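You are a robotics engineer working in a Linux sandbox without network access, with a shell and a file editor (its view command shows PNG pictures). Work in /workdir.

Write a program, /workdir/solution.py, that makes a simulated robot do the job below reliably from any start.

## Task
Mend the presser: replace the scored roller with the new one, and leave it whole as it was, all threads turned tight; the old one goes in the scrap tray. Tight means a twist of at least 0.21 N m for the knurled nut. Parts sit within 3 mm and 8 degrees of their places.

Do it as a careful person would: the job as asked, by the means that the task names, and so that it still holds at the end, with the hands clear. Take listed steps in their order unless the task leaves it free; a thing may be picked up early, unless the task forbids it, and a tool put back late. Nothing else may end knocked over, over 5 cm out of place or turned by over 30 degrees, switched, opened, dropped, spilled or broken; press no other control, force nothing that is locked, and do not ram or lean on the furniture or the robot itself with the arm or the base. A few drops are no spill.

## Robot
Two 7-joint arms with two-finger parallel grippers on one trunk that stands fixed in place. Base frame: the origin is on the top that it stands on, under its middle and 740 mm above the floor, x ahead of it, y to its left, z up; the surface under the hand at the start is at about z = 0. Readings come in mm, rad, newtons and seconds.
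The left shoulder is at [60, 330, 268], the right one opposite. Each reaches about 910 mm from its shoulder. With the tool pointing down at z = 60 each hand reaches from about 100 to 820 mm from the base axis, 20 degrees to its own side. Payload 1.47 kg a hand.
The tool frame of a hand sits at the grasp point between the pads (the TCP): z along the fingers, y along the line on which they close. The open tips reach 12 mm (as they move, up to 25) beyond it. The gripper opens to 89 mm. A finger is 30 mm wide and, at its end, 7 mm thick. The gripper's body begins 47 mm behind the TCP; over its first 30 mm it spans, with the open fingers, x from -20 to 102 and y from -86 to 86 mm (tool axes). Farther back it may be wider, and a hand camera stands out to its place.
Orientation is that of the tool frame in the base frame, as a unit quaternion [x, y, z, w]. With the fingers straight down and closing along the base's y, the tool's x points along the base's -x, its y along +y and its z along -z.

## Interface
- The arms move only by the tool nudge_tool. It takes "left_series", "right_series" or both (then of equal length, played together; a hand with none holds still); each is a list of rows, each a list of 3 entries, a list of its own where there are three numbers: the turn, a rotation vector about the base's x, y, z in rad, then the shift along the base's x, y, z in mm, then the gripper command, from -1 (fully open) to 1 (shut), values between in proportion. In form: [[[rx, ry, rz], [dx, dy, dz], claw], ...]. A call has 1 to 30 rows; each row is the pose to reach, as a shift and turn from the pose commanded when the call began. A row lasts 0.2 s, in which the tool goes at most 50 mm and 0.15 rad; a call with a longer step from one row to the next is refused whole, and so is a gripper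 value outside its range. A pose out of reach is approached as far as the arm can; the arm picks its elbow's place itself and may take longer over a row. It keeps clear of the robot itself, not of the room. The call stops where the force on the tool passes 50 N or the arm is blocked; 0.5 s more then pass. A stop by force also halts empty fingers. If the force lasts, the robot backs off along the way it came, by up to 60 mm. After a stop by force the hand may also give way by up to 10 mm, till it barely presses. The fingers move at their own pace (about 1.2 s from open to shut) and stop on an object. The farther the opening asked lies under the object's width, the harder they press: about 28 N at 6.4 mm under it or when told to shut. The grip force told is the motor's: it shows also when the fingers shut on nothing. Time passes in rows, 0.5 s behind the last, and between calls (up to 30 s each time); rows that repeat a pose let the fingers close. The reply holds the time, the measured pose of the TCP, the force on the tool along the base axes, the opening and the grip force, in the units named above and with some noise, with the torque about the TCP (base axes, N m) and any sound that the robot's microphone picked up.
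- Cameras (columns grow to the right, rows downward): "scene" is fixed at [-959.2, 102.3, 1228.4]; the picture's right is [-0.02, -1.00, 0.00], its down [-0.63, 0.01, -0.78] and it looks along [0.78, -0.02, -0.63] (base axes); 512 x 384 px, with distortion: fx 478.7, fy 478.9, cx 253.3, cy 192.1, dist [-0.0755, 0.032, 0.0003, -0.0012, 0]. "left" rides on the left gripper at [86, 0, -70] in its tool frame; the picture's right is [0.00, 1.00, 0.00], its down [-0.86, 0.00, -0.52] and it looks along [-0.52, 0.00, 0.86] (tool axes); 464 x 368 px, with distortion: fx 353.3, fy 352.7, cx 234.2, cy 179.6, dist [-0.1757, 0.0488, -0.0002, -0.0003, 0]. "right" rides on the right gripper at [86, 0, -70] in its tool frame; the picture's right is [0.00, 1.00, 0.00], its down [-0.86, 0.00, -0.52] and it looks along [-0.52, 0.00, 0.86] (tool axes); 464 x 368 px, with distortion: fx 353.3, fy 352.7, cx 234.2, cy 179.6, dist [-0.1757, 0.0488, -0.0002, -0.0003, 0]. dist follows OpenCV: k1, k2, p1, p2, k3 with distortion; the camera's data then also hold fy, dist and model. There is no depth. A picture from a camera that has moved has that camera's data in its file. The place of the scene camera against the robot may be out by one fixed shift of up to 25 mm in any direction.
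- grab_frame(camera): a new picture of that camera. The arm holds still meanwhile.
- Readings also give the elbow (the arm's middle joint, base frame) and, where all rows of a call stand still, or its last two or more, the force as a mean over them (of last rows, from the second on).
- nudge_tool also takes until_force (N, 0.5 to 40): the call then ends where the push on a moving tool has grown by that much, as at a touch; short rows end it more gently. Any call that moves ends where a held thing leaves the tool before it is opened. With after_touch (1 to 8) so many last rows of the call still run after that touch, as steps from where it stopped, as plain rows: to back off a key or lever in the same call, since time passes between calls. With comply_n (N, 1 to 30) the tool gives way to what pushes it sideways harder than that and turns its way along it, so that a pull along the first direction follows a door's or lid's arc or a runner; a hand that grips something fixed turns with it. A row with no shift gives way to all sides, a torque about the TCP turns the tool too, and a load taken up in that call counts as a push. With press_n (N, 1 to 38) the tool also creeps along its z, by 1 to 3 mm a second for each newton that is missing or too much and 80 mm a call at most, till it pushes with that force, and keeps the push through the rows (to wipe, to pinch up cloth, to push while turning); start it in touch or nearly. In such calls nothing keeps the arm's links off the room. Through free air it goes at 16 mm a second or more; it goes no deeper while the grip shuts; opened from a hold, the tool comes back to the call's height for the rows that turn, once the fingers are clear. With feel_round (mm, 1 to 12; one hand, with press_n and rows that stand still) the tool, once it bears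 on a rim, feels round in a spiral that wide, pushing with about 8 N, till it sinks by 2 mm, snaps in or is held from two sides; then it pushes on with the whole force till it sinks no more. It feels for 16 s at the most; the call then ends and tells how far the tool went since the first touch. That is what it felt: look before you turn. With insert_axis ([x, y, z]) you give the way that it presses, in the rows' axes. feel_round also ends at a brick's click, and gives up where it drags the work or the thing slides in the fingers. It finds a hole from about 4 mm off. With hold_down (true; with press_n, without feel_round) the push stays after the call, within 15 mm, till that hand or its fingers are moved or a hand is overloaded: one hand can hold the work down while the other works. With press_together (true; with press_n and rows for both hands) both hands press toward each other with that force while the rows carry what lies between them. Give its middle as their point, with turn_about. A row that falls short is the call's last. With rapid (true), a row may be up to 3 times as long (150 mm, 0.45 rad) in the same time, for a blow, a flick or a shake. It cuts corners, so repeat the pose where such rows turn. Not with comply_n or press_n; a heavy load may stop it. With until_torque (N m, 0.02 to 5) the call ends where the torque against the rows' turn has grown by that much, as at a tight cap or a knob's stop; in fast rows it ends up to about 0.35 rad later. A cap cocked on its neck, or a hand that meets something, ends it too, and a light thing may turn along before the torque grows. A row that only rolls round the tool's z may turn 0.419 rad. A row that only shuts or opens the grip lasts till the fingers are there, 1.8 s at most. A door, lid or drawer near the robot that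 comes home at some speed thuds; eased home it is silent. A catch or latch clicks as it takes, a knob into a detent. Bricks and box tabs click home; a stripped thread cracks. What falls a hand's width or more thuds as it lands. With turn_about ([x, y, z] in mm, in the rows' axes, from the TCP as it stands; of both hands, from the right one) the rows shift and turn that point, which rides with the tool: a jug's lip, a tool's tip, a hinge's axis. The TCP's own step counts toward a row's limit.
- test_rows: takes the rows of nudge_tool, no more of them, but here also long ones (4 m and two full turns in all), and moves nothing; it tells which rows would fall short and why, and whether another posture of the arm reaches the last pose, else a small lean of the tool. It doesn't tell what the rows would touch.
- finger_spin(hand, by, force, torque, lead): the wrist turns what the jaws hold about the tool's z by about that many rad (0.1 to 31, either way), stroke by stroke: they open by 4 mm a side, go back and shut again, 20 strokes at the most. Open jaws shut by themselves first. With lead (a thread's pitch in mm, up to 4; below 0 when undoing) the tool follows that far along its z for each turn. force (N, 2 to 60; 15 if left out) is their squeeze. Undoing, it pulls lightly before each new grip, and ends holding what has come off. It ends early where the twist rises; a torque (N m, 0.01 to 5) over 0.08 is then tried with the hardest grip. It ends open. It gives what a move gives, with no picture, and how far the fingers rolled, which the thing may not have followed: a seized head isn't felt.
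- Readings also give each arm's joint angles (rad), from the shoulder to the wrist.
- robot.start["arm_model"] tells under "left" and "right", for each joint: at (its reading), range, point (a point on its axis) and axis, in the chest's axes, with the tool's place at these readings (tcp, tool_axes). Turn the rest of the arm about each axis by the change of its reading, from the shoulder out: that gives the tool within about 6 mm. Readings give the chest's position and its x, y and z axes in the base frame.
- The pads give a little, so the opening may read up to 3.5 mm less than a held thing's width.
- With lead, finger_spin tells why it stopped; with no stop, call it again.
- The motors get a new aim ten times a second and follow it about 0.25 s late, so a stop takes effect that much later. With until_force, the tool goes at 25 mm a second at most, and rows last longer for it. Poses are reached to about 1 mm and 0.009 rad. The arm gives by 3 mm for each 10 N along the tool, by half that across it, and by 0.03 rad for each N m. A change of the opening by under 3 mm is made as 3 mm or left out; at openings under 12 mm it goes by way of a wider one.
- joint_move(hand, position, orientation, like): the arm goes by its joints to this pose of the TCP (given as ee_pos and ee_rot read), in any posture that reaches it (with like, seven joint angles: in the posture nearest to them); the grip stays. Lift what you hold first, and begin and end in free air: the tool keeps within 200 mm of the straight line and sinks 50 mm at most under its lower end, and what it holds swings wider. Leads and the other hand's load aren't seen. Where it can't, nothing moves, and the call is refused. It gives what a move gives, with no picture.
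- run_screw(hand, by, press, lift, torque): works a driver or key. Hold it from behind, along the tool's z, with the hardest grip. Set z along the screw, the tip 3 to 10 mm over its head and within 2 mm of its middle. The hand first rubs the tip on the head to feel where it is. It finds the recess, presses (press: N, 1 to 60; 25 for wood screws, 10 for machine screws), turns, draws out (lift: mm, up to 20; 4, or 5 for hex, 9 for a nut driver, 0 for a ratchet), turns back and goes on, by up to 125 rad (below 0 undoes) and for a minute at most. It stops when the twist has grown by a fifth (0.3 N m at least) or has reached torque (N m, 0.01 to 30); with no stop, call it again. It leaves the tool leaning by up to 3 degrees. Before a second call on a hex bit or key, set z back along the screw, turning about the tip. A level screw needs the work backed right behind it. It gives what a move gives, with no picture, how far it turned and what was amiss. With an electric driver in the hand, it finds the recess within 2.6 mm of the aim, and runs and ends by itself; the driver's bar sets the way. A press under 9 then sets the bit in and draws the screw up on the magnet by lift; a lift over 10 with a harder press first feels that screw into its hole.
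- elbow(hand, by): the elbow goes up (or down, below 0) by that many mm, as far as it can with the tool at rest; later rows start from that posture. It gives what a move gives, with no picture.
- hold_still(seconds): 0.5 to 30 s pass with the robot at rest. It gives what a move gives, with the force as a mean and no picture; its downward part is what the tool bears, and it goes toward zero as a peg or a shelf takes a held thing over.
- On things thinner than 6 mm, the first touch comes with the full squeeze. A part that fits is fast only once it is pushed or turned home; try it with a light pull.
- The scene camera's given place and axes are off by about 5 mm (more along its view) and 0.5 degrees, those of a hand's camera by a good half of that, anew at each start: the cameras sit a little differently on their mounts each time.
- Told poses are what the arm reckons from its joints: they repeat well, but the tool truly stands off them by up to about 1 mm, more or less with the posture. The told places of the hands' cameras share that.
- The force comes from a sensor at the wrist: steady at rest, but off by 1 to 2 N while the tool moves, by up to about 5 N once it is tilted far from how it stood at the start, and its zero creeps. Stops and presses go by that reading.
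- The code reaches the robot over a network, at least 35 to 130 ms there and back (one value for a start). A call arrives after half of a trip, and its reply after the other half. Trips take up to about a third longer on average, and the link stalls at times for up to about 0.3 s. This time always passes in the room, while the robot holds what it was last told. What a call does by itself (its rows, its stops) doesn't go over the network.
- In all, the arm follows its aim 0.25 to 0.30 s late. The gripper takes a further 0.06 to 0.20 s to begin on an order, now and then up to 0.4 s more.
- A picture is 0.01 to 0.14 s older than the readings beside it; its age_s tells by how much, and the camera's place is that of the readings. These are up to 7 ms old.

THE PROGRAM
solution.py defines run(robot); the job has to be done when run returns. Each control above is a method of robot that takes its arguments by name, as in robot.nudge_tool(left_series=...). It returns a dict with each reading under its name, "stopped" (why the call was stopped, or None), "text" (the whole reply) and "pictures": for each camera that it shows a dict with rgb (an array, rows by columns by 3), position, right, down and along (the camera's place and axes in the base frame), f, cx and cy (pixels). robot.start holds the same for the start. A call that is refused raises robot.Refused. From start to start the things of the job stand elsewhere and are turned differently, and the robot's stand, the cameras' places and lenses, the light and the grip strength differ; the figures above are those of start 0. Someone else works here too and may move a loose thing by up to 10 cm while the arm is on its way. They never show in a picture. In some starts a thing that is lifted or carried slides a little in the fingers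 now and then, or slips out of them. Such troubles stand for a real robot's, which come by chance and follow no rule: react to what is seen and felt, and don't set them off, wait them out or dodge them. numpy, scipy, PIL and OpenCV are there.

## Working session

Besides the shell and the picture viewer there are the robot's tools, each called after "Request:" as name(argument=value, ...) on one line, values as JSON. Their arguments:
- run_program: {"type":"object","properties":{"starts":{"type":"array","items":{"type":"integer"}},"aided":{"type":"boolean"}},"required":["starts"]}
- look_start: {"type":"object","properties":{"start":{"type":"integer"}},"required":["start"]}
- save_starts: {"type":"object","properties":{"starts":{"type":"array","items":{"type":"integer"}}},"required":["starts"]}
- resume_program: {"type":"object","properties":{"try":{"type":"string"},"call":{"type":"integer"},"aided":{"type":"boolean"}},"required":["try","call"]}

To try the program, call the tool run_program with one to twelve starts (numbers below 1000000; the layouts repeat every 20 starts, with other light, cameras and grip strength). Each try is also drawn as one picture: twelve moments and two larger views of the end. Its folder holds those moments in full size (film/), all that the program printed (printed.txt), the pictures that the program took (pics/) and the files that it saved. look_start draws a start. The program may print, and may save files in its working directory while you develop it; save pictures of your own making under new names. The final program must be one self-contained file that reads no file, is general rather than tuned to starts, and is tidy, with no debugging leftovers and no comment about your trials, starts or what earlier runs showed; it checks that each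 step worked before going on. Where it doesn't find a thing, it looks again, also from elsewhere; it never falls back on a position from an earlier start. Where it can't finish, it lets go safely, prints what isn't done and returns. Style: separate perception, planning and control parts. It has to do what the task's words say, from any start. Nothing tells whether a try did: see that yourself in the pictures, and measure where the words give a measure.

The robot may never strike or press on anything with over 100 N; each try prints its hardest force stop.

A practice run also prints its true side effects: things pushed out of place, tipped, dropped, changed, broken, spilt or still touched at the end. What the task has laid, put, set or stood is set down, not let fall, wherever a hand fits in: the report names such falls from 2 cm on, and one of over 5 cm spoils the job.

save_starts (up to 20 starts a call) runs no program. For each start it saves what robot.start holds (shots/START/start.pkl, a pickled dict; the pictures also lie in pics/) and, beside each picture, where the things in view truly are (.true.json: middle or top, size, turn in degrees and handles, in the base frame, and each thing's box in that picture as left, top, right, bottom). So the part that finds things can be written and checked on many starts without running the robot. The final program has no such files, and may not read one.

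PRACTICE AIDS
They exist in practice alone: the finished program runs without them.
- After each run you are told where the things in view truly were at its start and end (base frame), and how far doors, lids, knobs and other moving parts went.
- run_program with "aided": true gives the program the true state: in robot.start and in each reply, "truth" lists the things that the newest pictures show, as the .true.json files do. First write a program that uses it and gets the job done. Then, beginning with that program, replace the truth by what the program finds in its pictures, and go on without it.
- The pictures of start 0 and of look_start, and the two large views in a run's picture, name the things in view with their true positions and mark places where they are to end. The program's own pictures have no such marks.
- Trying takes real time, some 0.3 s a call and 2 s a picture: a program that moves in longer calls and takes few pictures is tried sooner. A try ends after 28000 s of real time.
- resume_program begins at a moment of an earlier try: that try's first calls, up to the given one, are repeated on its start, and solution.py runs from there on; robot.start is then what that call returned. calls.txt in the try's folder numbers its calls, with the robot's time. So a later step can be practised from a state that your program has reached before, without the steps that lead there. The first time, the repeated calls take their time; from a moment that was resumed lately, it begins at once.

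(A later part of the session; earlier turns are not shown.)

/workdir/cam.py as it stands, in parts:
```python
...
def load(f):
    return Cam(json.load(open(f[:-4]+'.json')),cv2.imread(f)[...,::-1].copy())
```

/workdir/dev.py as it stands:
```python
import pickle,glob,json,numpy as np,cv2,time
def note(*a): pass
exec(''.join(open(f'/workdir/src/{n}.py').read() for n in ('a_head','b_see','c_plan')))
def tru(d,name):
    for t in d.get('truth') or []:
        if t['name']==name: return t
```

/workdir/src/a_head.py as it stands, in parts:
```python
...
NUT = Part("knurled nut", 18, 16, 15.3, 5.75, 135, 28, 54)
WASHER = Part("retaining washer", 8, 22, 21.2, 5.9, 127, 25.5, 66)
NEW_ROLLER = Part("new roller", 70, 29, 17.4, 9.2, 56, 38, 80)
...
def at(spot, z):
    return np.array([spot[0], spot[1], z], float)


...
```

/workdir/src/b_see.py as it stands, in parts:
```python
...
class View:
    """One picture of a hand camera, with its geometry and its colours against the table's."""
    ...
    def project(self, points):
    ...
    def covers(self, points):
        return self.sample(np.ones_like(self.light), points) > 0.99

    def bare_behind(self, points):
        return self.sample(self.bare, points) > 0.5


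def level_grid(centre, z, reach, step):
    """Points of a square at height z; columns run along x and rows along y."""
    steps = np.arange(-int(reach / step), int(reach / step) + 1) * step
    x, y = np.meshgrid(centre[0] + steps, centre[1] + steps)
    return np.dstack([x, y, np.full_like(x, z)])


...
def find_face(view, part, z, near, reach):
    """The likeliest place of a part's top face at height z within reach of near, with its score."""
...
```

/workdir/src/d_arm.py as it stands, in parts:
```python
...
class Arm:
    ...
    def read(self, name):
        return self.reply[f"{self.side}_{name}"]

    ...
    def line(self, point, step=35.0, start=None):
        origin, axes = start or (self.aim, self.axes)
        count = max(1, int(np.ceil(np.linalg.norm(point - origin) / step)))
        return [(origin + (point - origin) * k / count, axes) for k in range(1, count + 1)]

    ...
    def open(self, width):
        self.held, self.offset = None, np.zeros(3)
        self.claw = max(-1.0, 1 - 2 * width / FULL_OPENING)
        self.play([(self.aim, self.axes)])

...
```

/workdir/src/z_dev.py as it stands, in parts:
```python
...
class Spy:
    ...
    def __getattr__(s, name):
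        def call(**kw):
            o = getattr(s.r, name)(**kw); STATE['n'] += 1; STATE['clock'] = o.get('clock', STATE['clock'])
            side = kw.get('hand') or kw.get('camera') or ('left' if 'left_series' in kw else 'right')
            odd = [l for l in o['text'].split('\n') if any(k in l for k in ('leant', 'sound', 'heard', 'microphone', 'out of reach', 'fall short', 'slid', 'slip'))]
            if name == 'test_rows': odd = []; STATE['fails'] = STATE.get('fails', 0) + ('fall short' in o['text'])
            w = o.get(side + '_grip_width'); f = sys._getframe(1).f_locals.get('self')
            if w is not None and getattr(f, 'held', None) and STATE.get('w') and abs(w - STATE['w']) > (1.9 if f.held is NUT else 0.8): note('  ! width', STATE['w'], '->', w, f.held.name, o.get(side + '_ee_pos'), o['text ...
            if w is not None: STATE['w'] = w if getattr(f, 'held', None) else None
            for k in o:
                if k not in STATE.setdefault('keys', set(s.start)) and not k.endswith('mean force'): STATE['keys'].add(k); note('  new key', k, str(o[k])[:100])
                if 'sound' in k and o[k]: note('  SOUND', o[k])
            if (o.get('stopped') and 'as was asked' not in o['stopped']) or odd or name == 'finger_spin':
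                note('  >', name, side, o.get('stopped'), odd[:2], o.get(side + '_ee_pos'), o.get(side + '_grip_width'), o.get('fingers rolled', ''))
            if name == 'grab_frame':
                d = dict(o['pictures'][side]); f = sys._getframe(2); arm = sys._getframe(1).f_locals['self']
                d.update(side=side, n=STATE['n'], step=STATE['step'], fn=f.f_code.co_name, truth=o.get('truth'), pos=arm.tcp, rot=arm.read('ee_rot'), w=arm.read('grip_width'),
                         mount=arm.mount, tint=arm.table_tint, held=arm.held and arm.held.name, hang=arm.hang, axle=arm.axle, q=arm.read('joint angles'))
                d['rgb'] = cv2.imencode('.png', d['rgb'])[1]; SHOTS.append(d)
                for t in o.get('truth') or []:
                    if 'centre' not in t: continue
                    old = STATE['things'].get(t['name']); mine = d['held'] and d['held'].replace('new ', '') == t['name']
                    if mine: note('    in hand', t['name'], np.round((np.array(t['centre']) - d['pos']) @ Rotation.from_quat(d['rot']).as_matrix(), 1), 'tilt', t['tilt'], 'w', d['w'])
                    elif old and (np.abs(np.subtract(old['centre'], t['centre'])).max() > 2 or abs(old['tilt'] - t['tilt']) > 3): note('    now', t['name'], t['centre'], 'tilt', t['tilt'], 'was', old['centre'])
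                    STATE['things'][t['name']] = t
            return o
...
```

```bash
cd /workdir && for s in 44 51; do echo "=== $s"; grep -vE "twists|cal |   top |topmost|see .* \[-?[01].00 -?[01].00\]" runs/018_start$s/log.txt | cut -c1-220; done; grep -hE "! width|SOUND|new key" runs/018_start{40,41,42,45,46,48,53}/log.txt | cut -c1-200
```

```text
=== 44
0 0s STEP finding the presser, the tray and the new roller
1 1s   new key left joints allow a turn about the tool's z of [1.396, -6.283]
3 6s   new key right joints allow a turn about the tool's z of [5.411, -0.524]
7 13s   new key taken 
21 36s   new key left hand would fall short row 9, 10, 11 (row 9: the arm would meet the robot's body; short by 2.0 mm and 0.209 rad; another po
22 36s   new key every row is in reach 
45 36s   new key right hand would fall short row 9, 10, 11 (row 9: the arm would meet the robot's body; short by 10.0 mm and 0.733 rad; another p
93 98s STEP taking off the nut
129 206s   new key stopped in row 3 (left hand) the force on the tool changed by as much as was asked; the commanded pose now lies on the row's line
141 238s   new key stopped in row 2 (left hand) the force on the tool changed by as much as was asked; the commanded pose now lies on the row's line
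147 254s undone 144.00
151 259s   ! width 31.60 -> 88.70 knurled nut [235.40 -400.20 449.80] 
152 259s     in hand knurled nut [1.10 -0.60 18.10] tilt 0 w 31.60
153 266s   ! width 88.70 -> 31.60 knurled nut [358.50 139.60 87.40] 
155 270s   new key stopped in row 7 (left hand) the force on the tool changed by as much as was asked; the commanded pose now lies on the row's line
155 270s down knurled nut True 0.37
161 279s     now knurled nut [359.00 140.00 9.00] tilt 0 was [359.00 141.00 216.00]
161 279s STEP taking off the washer
174 295s   ! width 43.50 -> 88.70 retaining washer [235.50 -400.10 449.80] 
175 295s     in hand retaining washer [0.20 -1.00 22.00] tilt 0 w 43.50
176 302s   ! width 88.70 -> 43.50 retaining washer [478.30 159.60 86.80] 
178 307s   new key stopped in row 8 (left hand) the force on the tool changed by as much as was asked; the commanded pose now lies on the row's line
178 307s down retaining washer True 0.30
184 315s     now retaining washer [479.00 160.00 4.00] tilt 0 was [479.00 160.00 213.00]
184 315s STEP putting the scored roller in the scrap tray
188 316s stance scored roller left 0.00 0.00 24.16 [403.00 296.00 70.00]
196 333s stance scored roller left 0.00 0.00 24.16 [403.00 296.00 70.00]
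198 337s   ! width 53.60 -> 52.40 scored roller [427.40 293.90 330.30] 
199 338s   ! width 52.40 -> 88.70 scored roller [235.40 -400.10 449.80] 
200 338s     in hand scored roller [-0.30 -1.30 19.00] tilt 1 w 52.40
201 340s   ! width 88.70 -> 52.40 scored roller [396.30 295.40 150.00] 
203 346s down scored roller True 3.10
207 350s stance scored roller left 0.00 0.00 24.57 [397.00 296.00 70.00]
211 353s     now scored roller [397.00 296.00 39.00] tilt 0 was [427.00 295.00 311.00]
211 353s    dark 2828
211 353s STEP fitting the new roller
215 357s stance new roller left 0.00 0.00 3.27 [196.90 -139.50 38.00]
219 362s see new roller 1.00 [-7.00 3.00]
237 394s roller True 66.40 [-0.08 0.01] [258.80 79.40 104.30]
244 401s     now roller [259.00 81.00 91.00] tilt 0 was [190.00 -135.00 35.00]
244 401s STEP refitting the washer
248 402s stance retaining washer left 0.00 0.00 3.90 [478.59 159.65 25.50]
266 427s   ! width 43.50 -> 33.20 retaining washer [478.90 159.20 140.10] 
266 427s   new key stopped in row 4 (left hand) the held thing left the tool; the commanded pose is now the measured one
266 427s   > nudge_tool left stopped in row 4 (left hand): the held thing left the tool; the commanded pose is now the measured one [] [478.90 159.20 140.10] 33.20 
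266 427s TROUBLE the retaining washer left the left hand
273 439s     now retaining washer [484.00 172.00 4.00] tilt 0 was [479.00 160.00 4.00]
278 444s stance retaining washer left 0.00 0.00 4.16 [486.08 169.26 25.50]
282 450s see retaining washer 1.02 [-2.00 1.00]
300 478s   ! width 43.50 -> 88.70 retaining washer [235.40 -400.20 449.80] 
301 478s     in hand retaining washer [-1.10 -0.60 22.00] tilt 0 w 43.50
301 478s hold 0.78 -0.47 0.63 [-0.48 -0.00 18.10] 26.10
302 479s   ! width 88.70 -> 43.50 retaining washer [258.60 79.80 189.10] 
304 484s   new key stopped in row 20 (left hand) the force on the tool changed by as much as was asked; the commanded pose now lies on the row's line
304 484s washer True 126.60 [0.25 0.07]
310 490s     now retaining washer [259.00 80.00 131.00] tilt 0 was [258.00 81.00 167.00]
310 490s STEP refitting and tightening the nut
317 498s stance knurled nut right 0.00 0.00 4.31 [358.59 139.65 28.00]
334 525s   new key stopped in row 3 (right hand) the held thing left the tool; the commanded pose is now the measured one
334 525s   > nudge_tool right stopped in row 3 (right hand): the held thing left the tool; the commanded pose is now the measured one [] [358.50 140.40 58.00] 0.00 
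334 525s TROUBLE the knurled nut left the right hand
341 536s     now knurled nut [356.00 141.00 9.00] tilt 0 was [359.00 140.00 9.00]
350 549s stance knurled nut right 0.00 0.00 4.28 [357.98 138.36 28.00]
354 557s see knurled nut 1.03 [-1.00 3.00]
374 586s     in hand knurled nut [0.10 -0.30 19.00] tilt 1 w 31.30
374 586s hold 1.03 0.12 0.87 [-0.76 0.12 10.00] 28.00
377 590s   new key stopped in row 12 (right hand) the force on the tool changed by as much as was asked; the commanded pose now lies on the row's line
377 590s nut True 144.00 [0.24 -0.04]
378 596s turned 142.90 [-0.08 -0.14] [-0.30 -0.50 3.00] [-0.07 -0.03 0.01]
379 597s   new key stopped in row 4 (right hand) the force on the tool changed by as much as was asked; the commanded pose now lies on the row's line
421 746s   new key stopped in row 9 (right hand) the torque grew by the amount asked; the commanded pose is now the measured one
421 746s   > nudge_tool right stopped in row 9 (right hand): the torque grew by the amount asked; the commanded pose is now the measured one [] [259.30 80.70 163.10] 32.00 
421 746s snug 135.00 -1.54 [0.09 -0.08 -0.23]
432 762s tight 0.39 -0.01 6
437 767s     now knurled nut [259.00 81.00 144.00] tilt 0 was [259.00 81.00 172.00]
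=== 51
0 0s STEP finding the presser, the tray and the new roller
1 1s   new key left joints allow a turn about the tool's z of [1.745, -6.283]
3 7s   new key right joints allow a turn about the tool's z of [5.585, -0.524]
7 13s   new key taken 
21 38s   new key left hand would fall short row 9, 10, 11 (row 9: the arm would meet the robot's body; short by 2.0 mm and 0.209 rad; another po
22 38s   new key every row is in reach 
45 38s   new key right hand would fall short row 9, 10, 11 (row 9: the arm would meet the robot's body; short by 10.0 mm and 0.75 rad; another po
93 108s STEP taking off the nut
129 220s   new key stopped in row 3 (left hand) the force on the tool changed by as much as was asked; the commanded pose now lies on the row's line
147 271s undone 144.00
151 278s   ! width 31.60 -> 88.70 knurled nut [234.90 -399.60 449.60] 
152 278s     in hand knurled nut [0.60 -0.80 18.40] tilt 0 w 31.60
153 285s   ! width 88.70 -> 31.60 knurled nut [378.80 180.90 87.60] 
155 290s   new key stopped in row 8 (left hand) the force on the tool changed by as much as was asked; the commanded pose now lies on the row's line
155 290s down knurled nut True 0.47
161 298s     now knurled nut [380.00 180.00 9.00] tilt 0 was [380.00 181.00 216.00]
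161 298s STEP taking off the washer
174 317s   ! width 44.00 -> 88.70 retaining washer [234.90 -399.60 449.60] 
175 317s     in hand retaining washer [-0.50 -0.00 21.70] tilt 0 w 44.00
176 324s   ! width 88.70 -> 44.00 retaining washer [178.80 -19.30 86.50] 
178 329s down retaining washer True 0.50
184 337s     now retaining washer [179.00 -19.00 4.00] tilt 0 was [179.00 -19.00 213.00]
184 337s STEP putting the scored roller in the scrap tray
191 346s stance scored roller right 0.00 0.00 29.77 [268.00 257.00 70.00]
199 368s stance scored roller right 0.00 0.00 29.77 [268.00 257.00 70.00]
203 373s     in hand scored roller [-0.40 -0.40 16.30] tilt 0 w 53.60
206 382s   new key stopped in row 8 (right hand) the force on the tool changed by as much as was asked; the commanded pose now lies on the row's line
206 382s down scored roller True 0.10
210 387s stance scored roller right 0.00 0.00 28.39 [268.00 254.00 70.00]
214 390s     now scored roller [268.00 255.00 39.00] tilt 0 was [275.00 280.00 313.00]
214 390s    dark 2848
214 390s STEP fitting the new roller
221 402s stance new roller left -0.79 0.00 5.59 [267.90 -126.40 38.00]
225 410s see new roller 1.05 [-2.00 -7.00]
238 431s   ! width 55.90 -> 21.20 new roller [265.50 -132.60 157.80] 
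238 431s   new key stopped in row 4 (left hand) the held thing left the tool; the commanded pose is now the measured one
238 431s   > nudge_tool left stopped in row 4 (left hand): the held thing left the tool; the commanded pose is now the measured one [] [265.50 -132.60 157.80] 21.20 
238 431s TROUBLE the new roller left the left hand
245 444s     now roller [262.00 -127.00 35.00] tilt 0 was [266.00 -132.00 35.00]
253 454s stance new roller left -0.79 0.00 5.67 [263.25 -127.55 38.00]
275 496s roller True 66.20 [0.16 -0.10] [258.70 80.80 104.00]
282 503s     now roller [259.00 81.00 91.00] tilt 0 was [262.00 -127.00 35.00]
282 503s STEP refitting the washer
286 505s stance retaining washer left -0.79 0.00 2.57 [178.83 -19.35 25.50]
308 542s   ! width 44.00 -> 80.10 retaining washer [235.10 -399.30 449.80] 
309 542s     in hand retaining washer [-0.80 0.30 21.90] tilt 0 w 44.00
309 542s hold 0.79 0.85 0.65 [-0.31 0.12 17.50] 25.50
310 543s   ! width 80.10 -> 44.00 retaining washer [258.80 80.70 188.90] 
312 549s   new key stopped in row 20 (left hand) the force on the tool changed by as much as was asked; the commanded pose now lies on the row's line
312 549s washer True 126.60 [0.56 -0.63]
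318 555s     now retaining washer [259.00 80.00 131.00] tilt 0 was [258.00 81.00 167.00]
318 555s STEP refitting and tightening the nut
322 557s stance knurled nut left 0.00 0.00 0.61 [378.83 180.65 28.00]
345 593s   ! width 31.30 -> 80.10 knurled nut [235.10 -399.30 449.80] 
346 593s     in hand knurled nut [-0.70 0.30 19.30] tilt 0 w 31.30
346 593s hold 1.00 -0.66 0.87 [-0.78 0.15 10.20] 28.20
347 594s   ! width 80.10 -> 31.30 knurled nut [259.00 81.50 190.90] 
349 598s   new key stopped in row 12 (left hand) the force on the tool changed by as much as was asked; the commanded pose now lies on the row's line
349 598s nut True 144.10 [-0.27 -0.73]
350 604s turned 143.10 [0.29 0.45] [0.00 3.60 1.40] [-0.07 0.03 0.03]
389 756s   new key stopped in row 13 (left hand) the torque grew by the amount asked; the commanded pose is now the measured one
389 756s   > nudge_tool left stopped in row 13 (left hand): the torque grew by the amount asked; the commanded pose is now the measured one [] [258.90 80.90 163.00] 31.30 
389 756s snug 135.00 -1.14 [0.04 -0.02 -0.13]
394 767s tight 0.42 0.00 0
399 772s     now knurled nut [259.00 81.00 144.00] tilt 0 was [259.00 80.00 172.00]
1 2s   new key left joints allow a turn about the tool's z of [1.745, -6.283]
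3 6s   new key right joints allow a turn about the tool's z of [5.585, -0.524]
7 13s   new key taken 
21 36s   new key left hand would fall short row 9, 10, 11 (row 9: the arm would meet the robot's body; short by 2.0 mm and 0.209 rad; another po
22 36s   new key every row is in reach 
45 36s   new key right hand would fall short row 9, 10, 11 (row 9: the arm would meet the robot's body; short by 10.0 mm and 0.75 rad; another po
129 214s   new key stopped in row 3 (left hand) the force on the tool changed by as much as was asked; the commanded pose now lies on the row's line
152 270s   ! width 31.90 -> 88.70 knurled nut [234.70 -399.80 450.20] 
154 277s   ! width 88.70 -> 31.90 knurled nut [459.30 360.70 87.40] 
156 282s   new key stopped in row 8 (left hand) the force on the tool changed by as much as was asked; the commanded pose now lies on the row's line
175 308s   ! width 44.10 -> 88.70 retaining washer [234.70 -399.80 450.20] 
177 315s   ! width 88.70 -> 44.10 retaining washer [179.50 -19.10 86.20] 
200 351s   ! width 53.60 -> 88.70 scored roller [234.70 -399.80 450.20] 
202 353s   ! width 88.70 -> 53.60 scored roller [364.20 221.10 149.90] 
204 359s   new key stopped in row 9 (left hand) the force on the tool changed by as much as was asked; the commanded pose now lies on the row's line
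238 407s   new key stopped in row 2 (left hand) the force on the tool changed by as much as was asked; the commanded pose now lies on the row's line
271 451s   ! width 43.50 -> 88.70 retaining washer [234.70 -399.80 450.20] 
273 452s   ! width 88.70 -> 43.50 retaining washer [259.50 79.90 188.10] 
275 457s   new key stopped in row 20 (left hand) the force on the tool changed by as much as was asked; the commanded pose now lies on the row's line
308 500s   ! width 31.90 -> 88.70 knurled nut [234.70 -399.80 450.20] 
310 501s   ! width 88.70 -> 31.90 knurled nut [259.20 81.10 191.20] 
312 505s   new key stopped in row 12 (left hand) the force on the tool changed by as much as was asked; the commanded pose now lies on the row's line
314 512s   new key stopped in row 4 (left hand) the force on the tool changed by as much as was asked; the commanded pose now lies on the row's line
1 1s   new key left joints allow a turn about the tool's z of [1.396, -5.76]
3 6s   new key right joints allow a turn about the tool's z of [5.934, -1.745]
7 13s   new key taken 
21 38s   new key left hand would fall short row 9, 10, 11, 12 (row 9: the arm would meet the robot's body; short by 4.0 mm and 0.401 rad; anothe
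23 38s   new key every row is in reach 
45 38s   new key right hand would fall short row 9, 10, 11 (row 9: the arm would meet the robot's body; short by 6.0 mm and 0.524 rad; another po
133 229s   new key stopped in row 3 (right hand) the force on the tool changed by as much as was asked; the commanded pose now lies on the row's line
139 246s   new key stopped in row 4 (right hand) the force on the tool changed by as much as was asked; the commanded pose now lies on the row's line
159 296s   new key stopped in row 8 (right hand) the force on the tool changed by as much as was asked; the commanded pose now lies on the row's line
210 381s   ! width 54.00 -> 66.00 scored roller [234.70 -399.30 449.90] 
212 383s   ! width 66.00 -> 54.00 scored roller [309.90 214.90 149.30] 
214 389s   new key stopped in row 8 (left hand) the force on the tool changed by as much as was asked; the commanded pose now lies on the row's line
293 467s   new key stopped in row 30 (left hand) the force on the tool changed by as much as was asked; the commanded pose now lies on the row's line
333 526s   new key stopped in row 20 (right hand) the force on the tool changed by as much as was asked; the commanded pose now lies on the row's line
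370 575s   new key stopped in row 12 (right hand) the force on the tool changed by as much as was asked; the commanded pose now lies on the row's line
414 735s   new key stopped in row 6 (right hand) the torque grew by the amount asked; the commanded pose is now the measured one
1 1s   new key left joints allow a turn about the tool's z of [1.745, -5.934]
3 6s   new key right joints allow a turn about the tool's z of [5.76, -0.698]
7 13s   new key taken 
21 36s   new key left hand would fall short row 9, 10, 11, 12 (row 9: the arm would meet the robot's body; short by 4.0 mm and 0.384 rad; anothe
23 36s   new key every row is in reach 
45 36s   new key right hand would fall short row 9, 10, 11 (row 9: the arm would meet the robot's body; short by 7.0 mm and 0.541 rad; another po
133 222s   new key stopped in row 4 (right hand) the force on the tool changed by as much as was asked; the commanded pose now lies on the row's line
145 256s   new key stopped in row 3 (right hand) the force on the tool changed by as much as was asked; the commanded pose now lies on the row's line
159 291s   new key stopped in row 6 (right hand) the force on the tool changed by as much as was asked; the commanded pose now lies on the row's line
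182 329s   new key stopped in row 8 (right hand) the force on the tool changed by as much as was asked; the commanded pose now lies on the row's line
207 372s   new key stopped in row 9 (right hand) the force on the tool changed by as much as was asked; the commanded pose now lies on the row's line
248 434s   new key stopped in row 30 (left hand) the force on the tool changed by as much as was asked; the commanded pose now lies on the row's line
281 479s   ! width 42.40 -> 79.60 retaining washer [234.90 -399.40 449.70] 
283 480s   ! width 79.60 -> 42.40 retaining washer [188.60 8.90 188.90] 
285 483s   new key stopped in row 6 (left hand) the force on the tool changed by as much as was asked; the commanded pose now lies on the row's line
287 485s   ! width 42.40 -> 79.60 retaining washer [234.90 -399.40 449.70] 
289 486s   ! width 79.60 -> 42.40 retaining washer [188.50 9.90 180.00] 
291 491s   new key stopped in row 20 (left hand) the force on the tool changed by as much as was asked; the commanded pose now lies on the row's line
331 549s   new key stopped in row 7 (right hand) the force on the tool changed by as much as was asked; the commanded pose now lies on the row's line
332 566s   new key the right tool went since the first touch [-0.3, -1.0, 0.0]
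376 727s   new key stopped in row 11 (right hand) the torque grew by the amount asked; the commanded pose is now the measured one
1 1s   new key left joints allow a turn about the tool's z of [1.745, -6.283]
3 6s   new key right joints allow a turn about the tool's z of [5.585, -0.524]
7 13s   new key taken 
21 37s   new key left hand would fall short row 9, 10, 11, 12 (row 9: the arm would meet the robot's body; short by 4.0 mm and 0.384 rad; anothe
23 37s   new key every row is in reach 
45 37s   new key right hand would fall short row 9, 10, 11 (row 9: the arm would meet the robot's body; short by 6.0 mm and 0.524 rad; another po
133 230s   new key stopped in row 3 (right hand) the force on the tool changed by as much as was asked; the commanded pose now lies on the row's line
139 247s   new key stopped in row 4 (right hand) the force on the tool changed by as much as was asked; the commanded pose now lies on the row's line
159 298s   new key stopped in row 7 (right hand) the force on the tool changed by as much as was asked; the commanded pose now lies on the row's line
182 336s   new key stopped in row 8 (right hand) the force on the tool changed by as much as was asked; the commanded pose now lies on the row's line
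206 380s   ! width 53.60 -> 66.10 scored roller [235.00 -399.60 449.60] 
208 382s   ! width 66.10 -> 53.60 scored roller [402.90 187.70 149.60] 
210 388s   new key stopped in row 8 (left hand) the force on the tool changed by as much as was asked; the commanded pose now lies on the row's line
247 449s   new key stopped in row 2 (right hand) the force on the tool changed by as much as was asked; the commanded pose now lies on the row's line
284 501s   new key stopped in row 20 (right hand) the force on the tool changed by as much as was asked; the commanded pose now lies on the row's line
321 549s   new key stopped in row 12 (right hand) the force on the tool changed by as much as was asked; the commanded pose now lies on the row's line
365 708s   new key stopped in row 6 (right hand) the torque grew by the amount asked; the commanded pose is now the measured one
1 1s   new key left joints allow a turn about the tool's z of [0.698, -5.76]
3 6s   new key right joints allow a turn about the tool's z of [5.76, -0.698]
7 12s   new key taken 
21 36s   new key left hand would fall short row 9, 10, 11, 12 (row 9: the arm would meet the robot's body; short by 4.0 mm and 0.384 rad; anothe
23 36s   new key every row is in reach 
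45 36s   new key right hand would fall short row 9, 10, 11 (row 9: the arm would meet the robot's body; short by 6.0 mm and 0.524 rad; another po
133 219s   new key stopped in row 3 (right hand) the force on the tool changed by as much as was asked; the commanded pose now lies on the row's line
159 286s   new key stopped in row 7 (right hand) the force on the tool changed by as much as was asked; the commanded pose now lies on the row's line
182 322s   new key stopped in row 8 (right hand) the force on the tool changed by as much as was asked; the commanded pose now lies on the row's line
206 364s   ! width 53.50 -> 66.10 scored roller [234.70 -399.40 450.20] 
208 366s   ! width 66.10 -> 53.50 scored roller [321.10 115.80 150.30] 
210 372s   new key stopped in row 8 (left hand) the force on the tool changed by as much as was asked; the commanded pose now lies on the row's line
244 421s   new key stopped in row 2 (left hand) the force on the tool changed by as much as was asked; the commanded pose now lies on the row's line
284 477s   new key stopped in row 20 (right hand) the force on the tool changed by as much as was asked; the commanded pose now lies on the row's line
355 572s   new key stopped in row 12 (right hand) the force on the tool changed by as much as was asked; the commanded pose now lies on the row's line
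357 579s   new key stopped in row 4 (right hand) the force on the tool changed by as much as was asked; the commanded pose now lies on the row's line
1 1s   new key left joints allow a turn about the tool's z of [1.396, -5.76]
3 6s   new key right joints allow a turn about the tool's z of [5.934, -1.745]
7 12s   new key taken 
21 36s   new key left hand would fall short row 9, 10, 11, 12 (row 9: the arm would meet the robot's body; short by 4.0 mm and 0.401 rad; anothe
23 36s   new key every row is in reach 
45 36s   new key right hand would fall short row 9, 10, 11 (row 9: the arm would meet the robot's body; short by 6.0 mm and 0.524 rad; another po
133 222s   new key stopped in row 3 (right hand) the force on the tool changed by as much as was asked; the commanded pose now lies on the row's line
159 286s   new key stopped in row 8 (right hand) the force on the tool changed by as much as was asked; the commanded pose now lies on the row's line
206 364s   ! width 53.60 -> 65.90 scored roller [234.80 -399.80 450.40] 
208 366s   ! width 65.90 -> 53.60 scored roller [408.70 145.80 149.60] 
210 372s   new key stopped in row 8 (left hand) the force on the tool changed by as much as was asked; the commanded pose now lies on the row's line
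243 420s   new key stopped in row 30 (left hand) the force on the tool changed by as much as was asked; the commanded pose now lies on the row's line
283 477s   new key stopped in row 20 (right hand) the force on the tool changed by as much as was asked; the commanded pose now lies on the row's line
320 523s   new key stopped in row 7 (right hand) the force on the tool changed by as much as was asked; the commanded pose now lies on the row's line
321 525s   new key the right tool went since the first touch [-0.2, -0.7, -5.5]
1 1s   new key left joints allow a turn about the tool's z of [6.283, -1.396]
3 7s   new key right joints allow a turn about the tool's z of [5.585, -0.698]
7 13s   new key taken 
21 38s   new key every row is in reach 
45 38s   new key right hand would fall short row 10, 11, 12 (row 10: the arm would meet the robot's body; short by 12.0 mm and 0.803 rad; another
130 213s   new key stopped in row 3 (left hand) the force on the tool changed by as much as was asked; the commanded pose now lies on the row's line
144 251s   new key stopped in row 4 (left hand) the force on the tool changed by as much as was asked; the commanded pose now lies on the row's line
155 279s   ! width 30.30 -> 88.80 knurled nut [235.10 -399.20 449.80] 
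157 285s   ! width 88.80 -> 30.30 knurled nut [269.40 -28.90 84.80] 
159 290s   new key stopped in row 7 (left hand) the force on the tool changed by as much as was asked; the commanded pose now lies on the row's line
178 318s   ! width 43.30 -> 88.80 retaining washer [235.10 -399.20 449.80] 
180 324s   ! width 88.80 -> 42.50 retaining washer [509.80 151.20 86.60] 
182 330s   new key stopped in row 8 (left hand) the force on the tool changed by as much as was asked; the commanded pose now lies on the row's line
203 364s   ! width 52.50 -> 88.80 scored roller [235.10 -399.20 449.90] 
205 366s   ! width 88.80 -> 52.50 scored roller [433.00 310.80 149.70] 
239 419s   ! width 57.00 -> 54.80 new roller [151.80 33.30 235.20] 
244 433s   new key stopped in row 2 (right hand) the force on the tool changed by as much as was asked; the commanded pose now lies on the row's line
280 490s   ! width 42.50 -> 80.30 retaining washer [234.50 -399.50 449.90] 
282 491s   ! width 80.30 -> 42.50 retaining washer [328.20 152.40 188.30] 
284 497s   new key stopped in row 20 (left hand) the force on the tool changed by as much as was asked; the commanded pose now lies on the row's line
317 542s   ! width 30.30 -> 80.30 knurled nut [234.50 -399.50 449.90] 
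319 544s   ! width 80.30 -> 30.30 knurled nut [329.50 151.50 190.60] 
321 548s   new key stopped in row 12 (left hand) the force on the tool changed by as much as was asked; the commanded pose now lies on the row's line
365 705s   new key stopped in row 23 (left hand) the torque grew by the amount asked; the commanded pose is now the measured one
```

```bash
cd /workdir && python - <<'E'
def sub(path, old, new):
    s=open(path).read(); assert s.count(old)==1,(path,old,s.count(old)); open(path,'w').write(s.replace(old,new))
Z='/workdir/src/z_dev.py'
s=open(Z).read(); a=s.index("            w = o.get(side"); b=s.index("            if (o.get('stopped') and")
s=s[:a]+"""            f = sys._getframe(1).f_locals.get('self')
            if isinstance(f, Arm) and name in ('nudge_tool', 'hold_still'):
                side = f.side; w = o[side + '_grip_width']
                if f.held and STATE.get('w') and abs(w - STATE['w']) > (1.9 if f.held is NUT else 0.9): note('  ! width', STATE['w'], '->', w, f.held.name, o[side + '_ee_pos'])
                STATE['w'] = w if f.held else None
"""+s[b:]
open(Z,'w').write(s)
E
cat > /tmp/t.py <<'E'
exec(open('/workdir/dev.py').read())
T=[]
for r,ns,part in (('018_start49',(238,243),NEW_ROLLER),('018_start47',(315,320),NEW_ROLLER),('018_start50',(419,424),WASHER)):
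    S=pickle.load(open(f'runs/{r}/shots.pkl','rb'))
    for d in S:
        if ns[0]<=d['n']<=ns[1]:
            d['rgb']=cv2.imdecode(d['rgb'],1); v=View(d,d['mount'],d['tint'])
            spot,sc=find_face(v,part,part.height,v.position,330); print(r,d['n'],d['fn'],spot,sc)
            im=d['rgb'][...,::-1].copy(); cv2.circle(im,tuple(int(x) for x in v.project(at(spot,part.height))),22,(255,0,255),1); T.append(im)
while len(T)%3: T.append(np.zeros_like(T[0]))
cv2.imwrite('pics/m.png',np.vstack([np.hstack(T[i:i+3]) for i in range(0,len(T),3)]))
E
python /tmp/t.py
```

```text
018_start49 238 topmost [100.99962058  84.49640225] 0.310547400275296
018_start49 242 overviews [446.34428726 185.10693245] 0.9658367971602657
018_start47 315 topmost [52.57850246 -9.33534744] 0.31770254128483993
018_start47 319 overviews [355.10939055 101.20766509] 0.9839768256546515
018_start50 419 topmost [142.13701652  58.24092936] 0.45018123113681774
018_start50 423 overviews [152.18739824 182.35320003] 0.7688430070200131
```

View /workdir/pics/m.png

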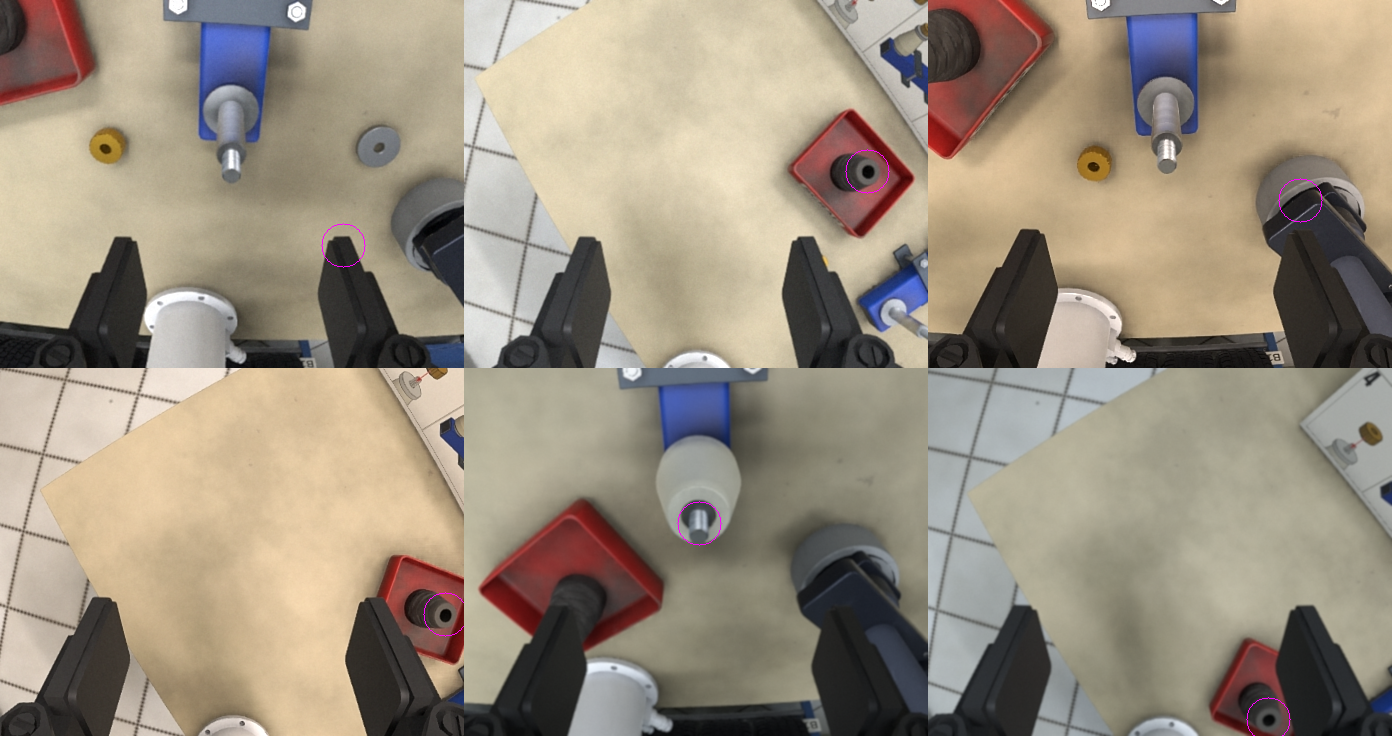

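```bash
cd /workdir && cat > /tmp/t.py <<'E'
exec(open('/workdir/dev.py').read())
T=[]
for r in ('018_start47','018_start50','018_start40','018_start53','016_start32','018_start41'):
    S=pickle.load(open(f'runs/{r}/shots.pkl','rb'))[:4]
    V=[]
    for d in S:
        d['rgb']=cv2.imdecode(d['rgb'],1); V.append(View(d,d['mount'],d['tint']))
    g=level_grid((300,80),0,560,2.5)
    bare=np.any([v.bare_behind(g) for v in V],0); cov=np.any([v.covers(g) for v in V],0)
    im=np.zeros(g.shape); im[cov]=(0,0,160); im[bare]=(160,200,200)
    im=im.astype(np.uint8)
    P=lambda p:(int((p[0]-g[0,0,0])/2.5),int((p[1]-g[0,0,1])/2.5))
    for d in S:
      for t in d['truth']:
        if 'centre' in t: cv2.polylines(im,[np.array([P(p) for p in cv2.boxPoints((tuple(t['centre'][:2]),tuple(t['size'][:2]),t['yaw']))])],True,(0,255,0))
    for c in ((60,330),(60,-330),(0,0)): cv2.circle(im,P(c),25,(255,0,0))
    cv2.line(im,P((60,-740)),P((860,60)),(255,255,0))
    T.append(np.ascontiguousarray(im.transpose(1,0,2)[::-1,::-1]))
cv2.imwrite('pics/m.png',np.vstack([np.hstack(T[i:i+3]) for i in range(0,len(T),3)]))
E
python /tmp/t.py
```

```text
(no output)
```

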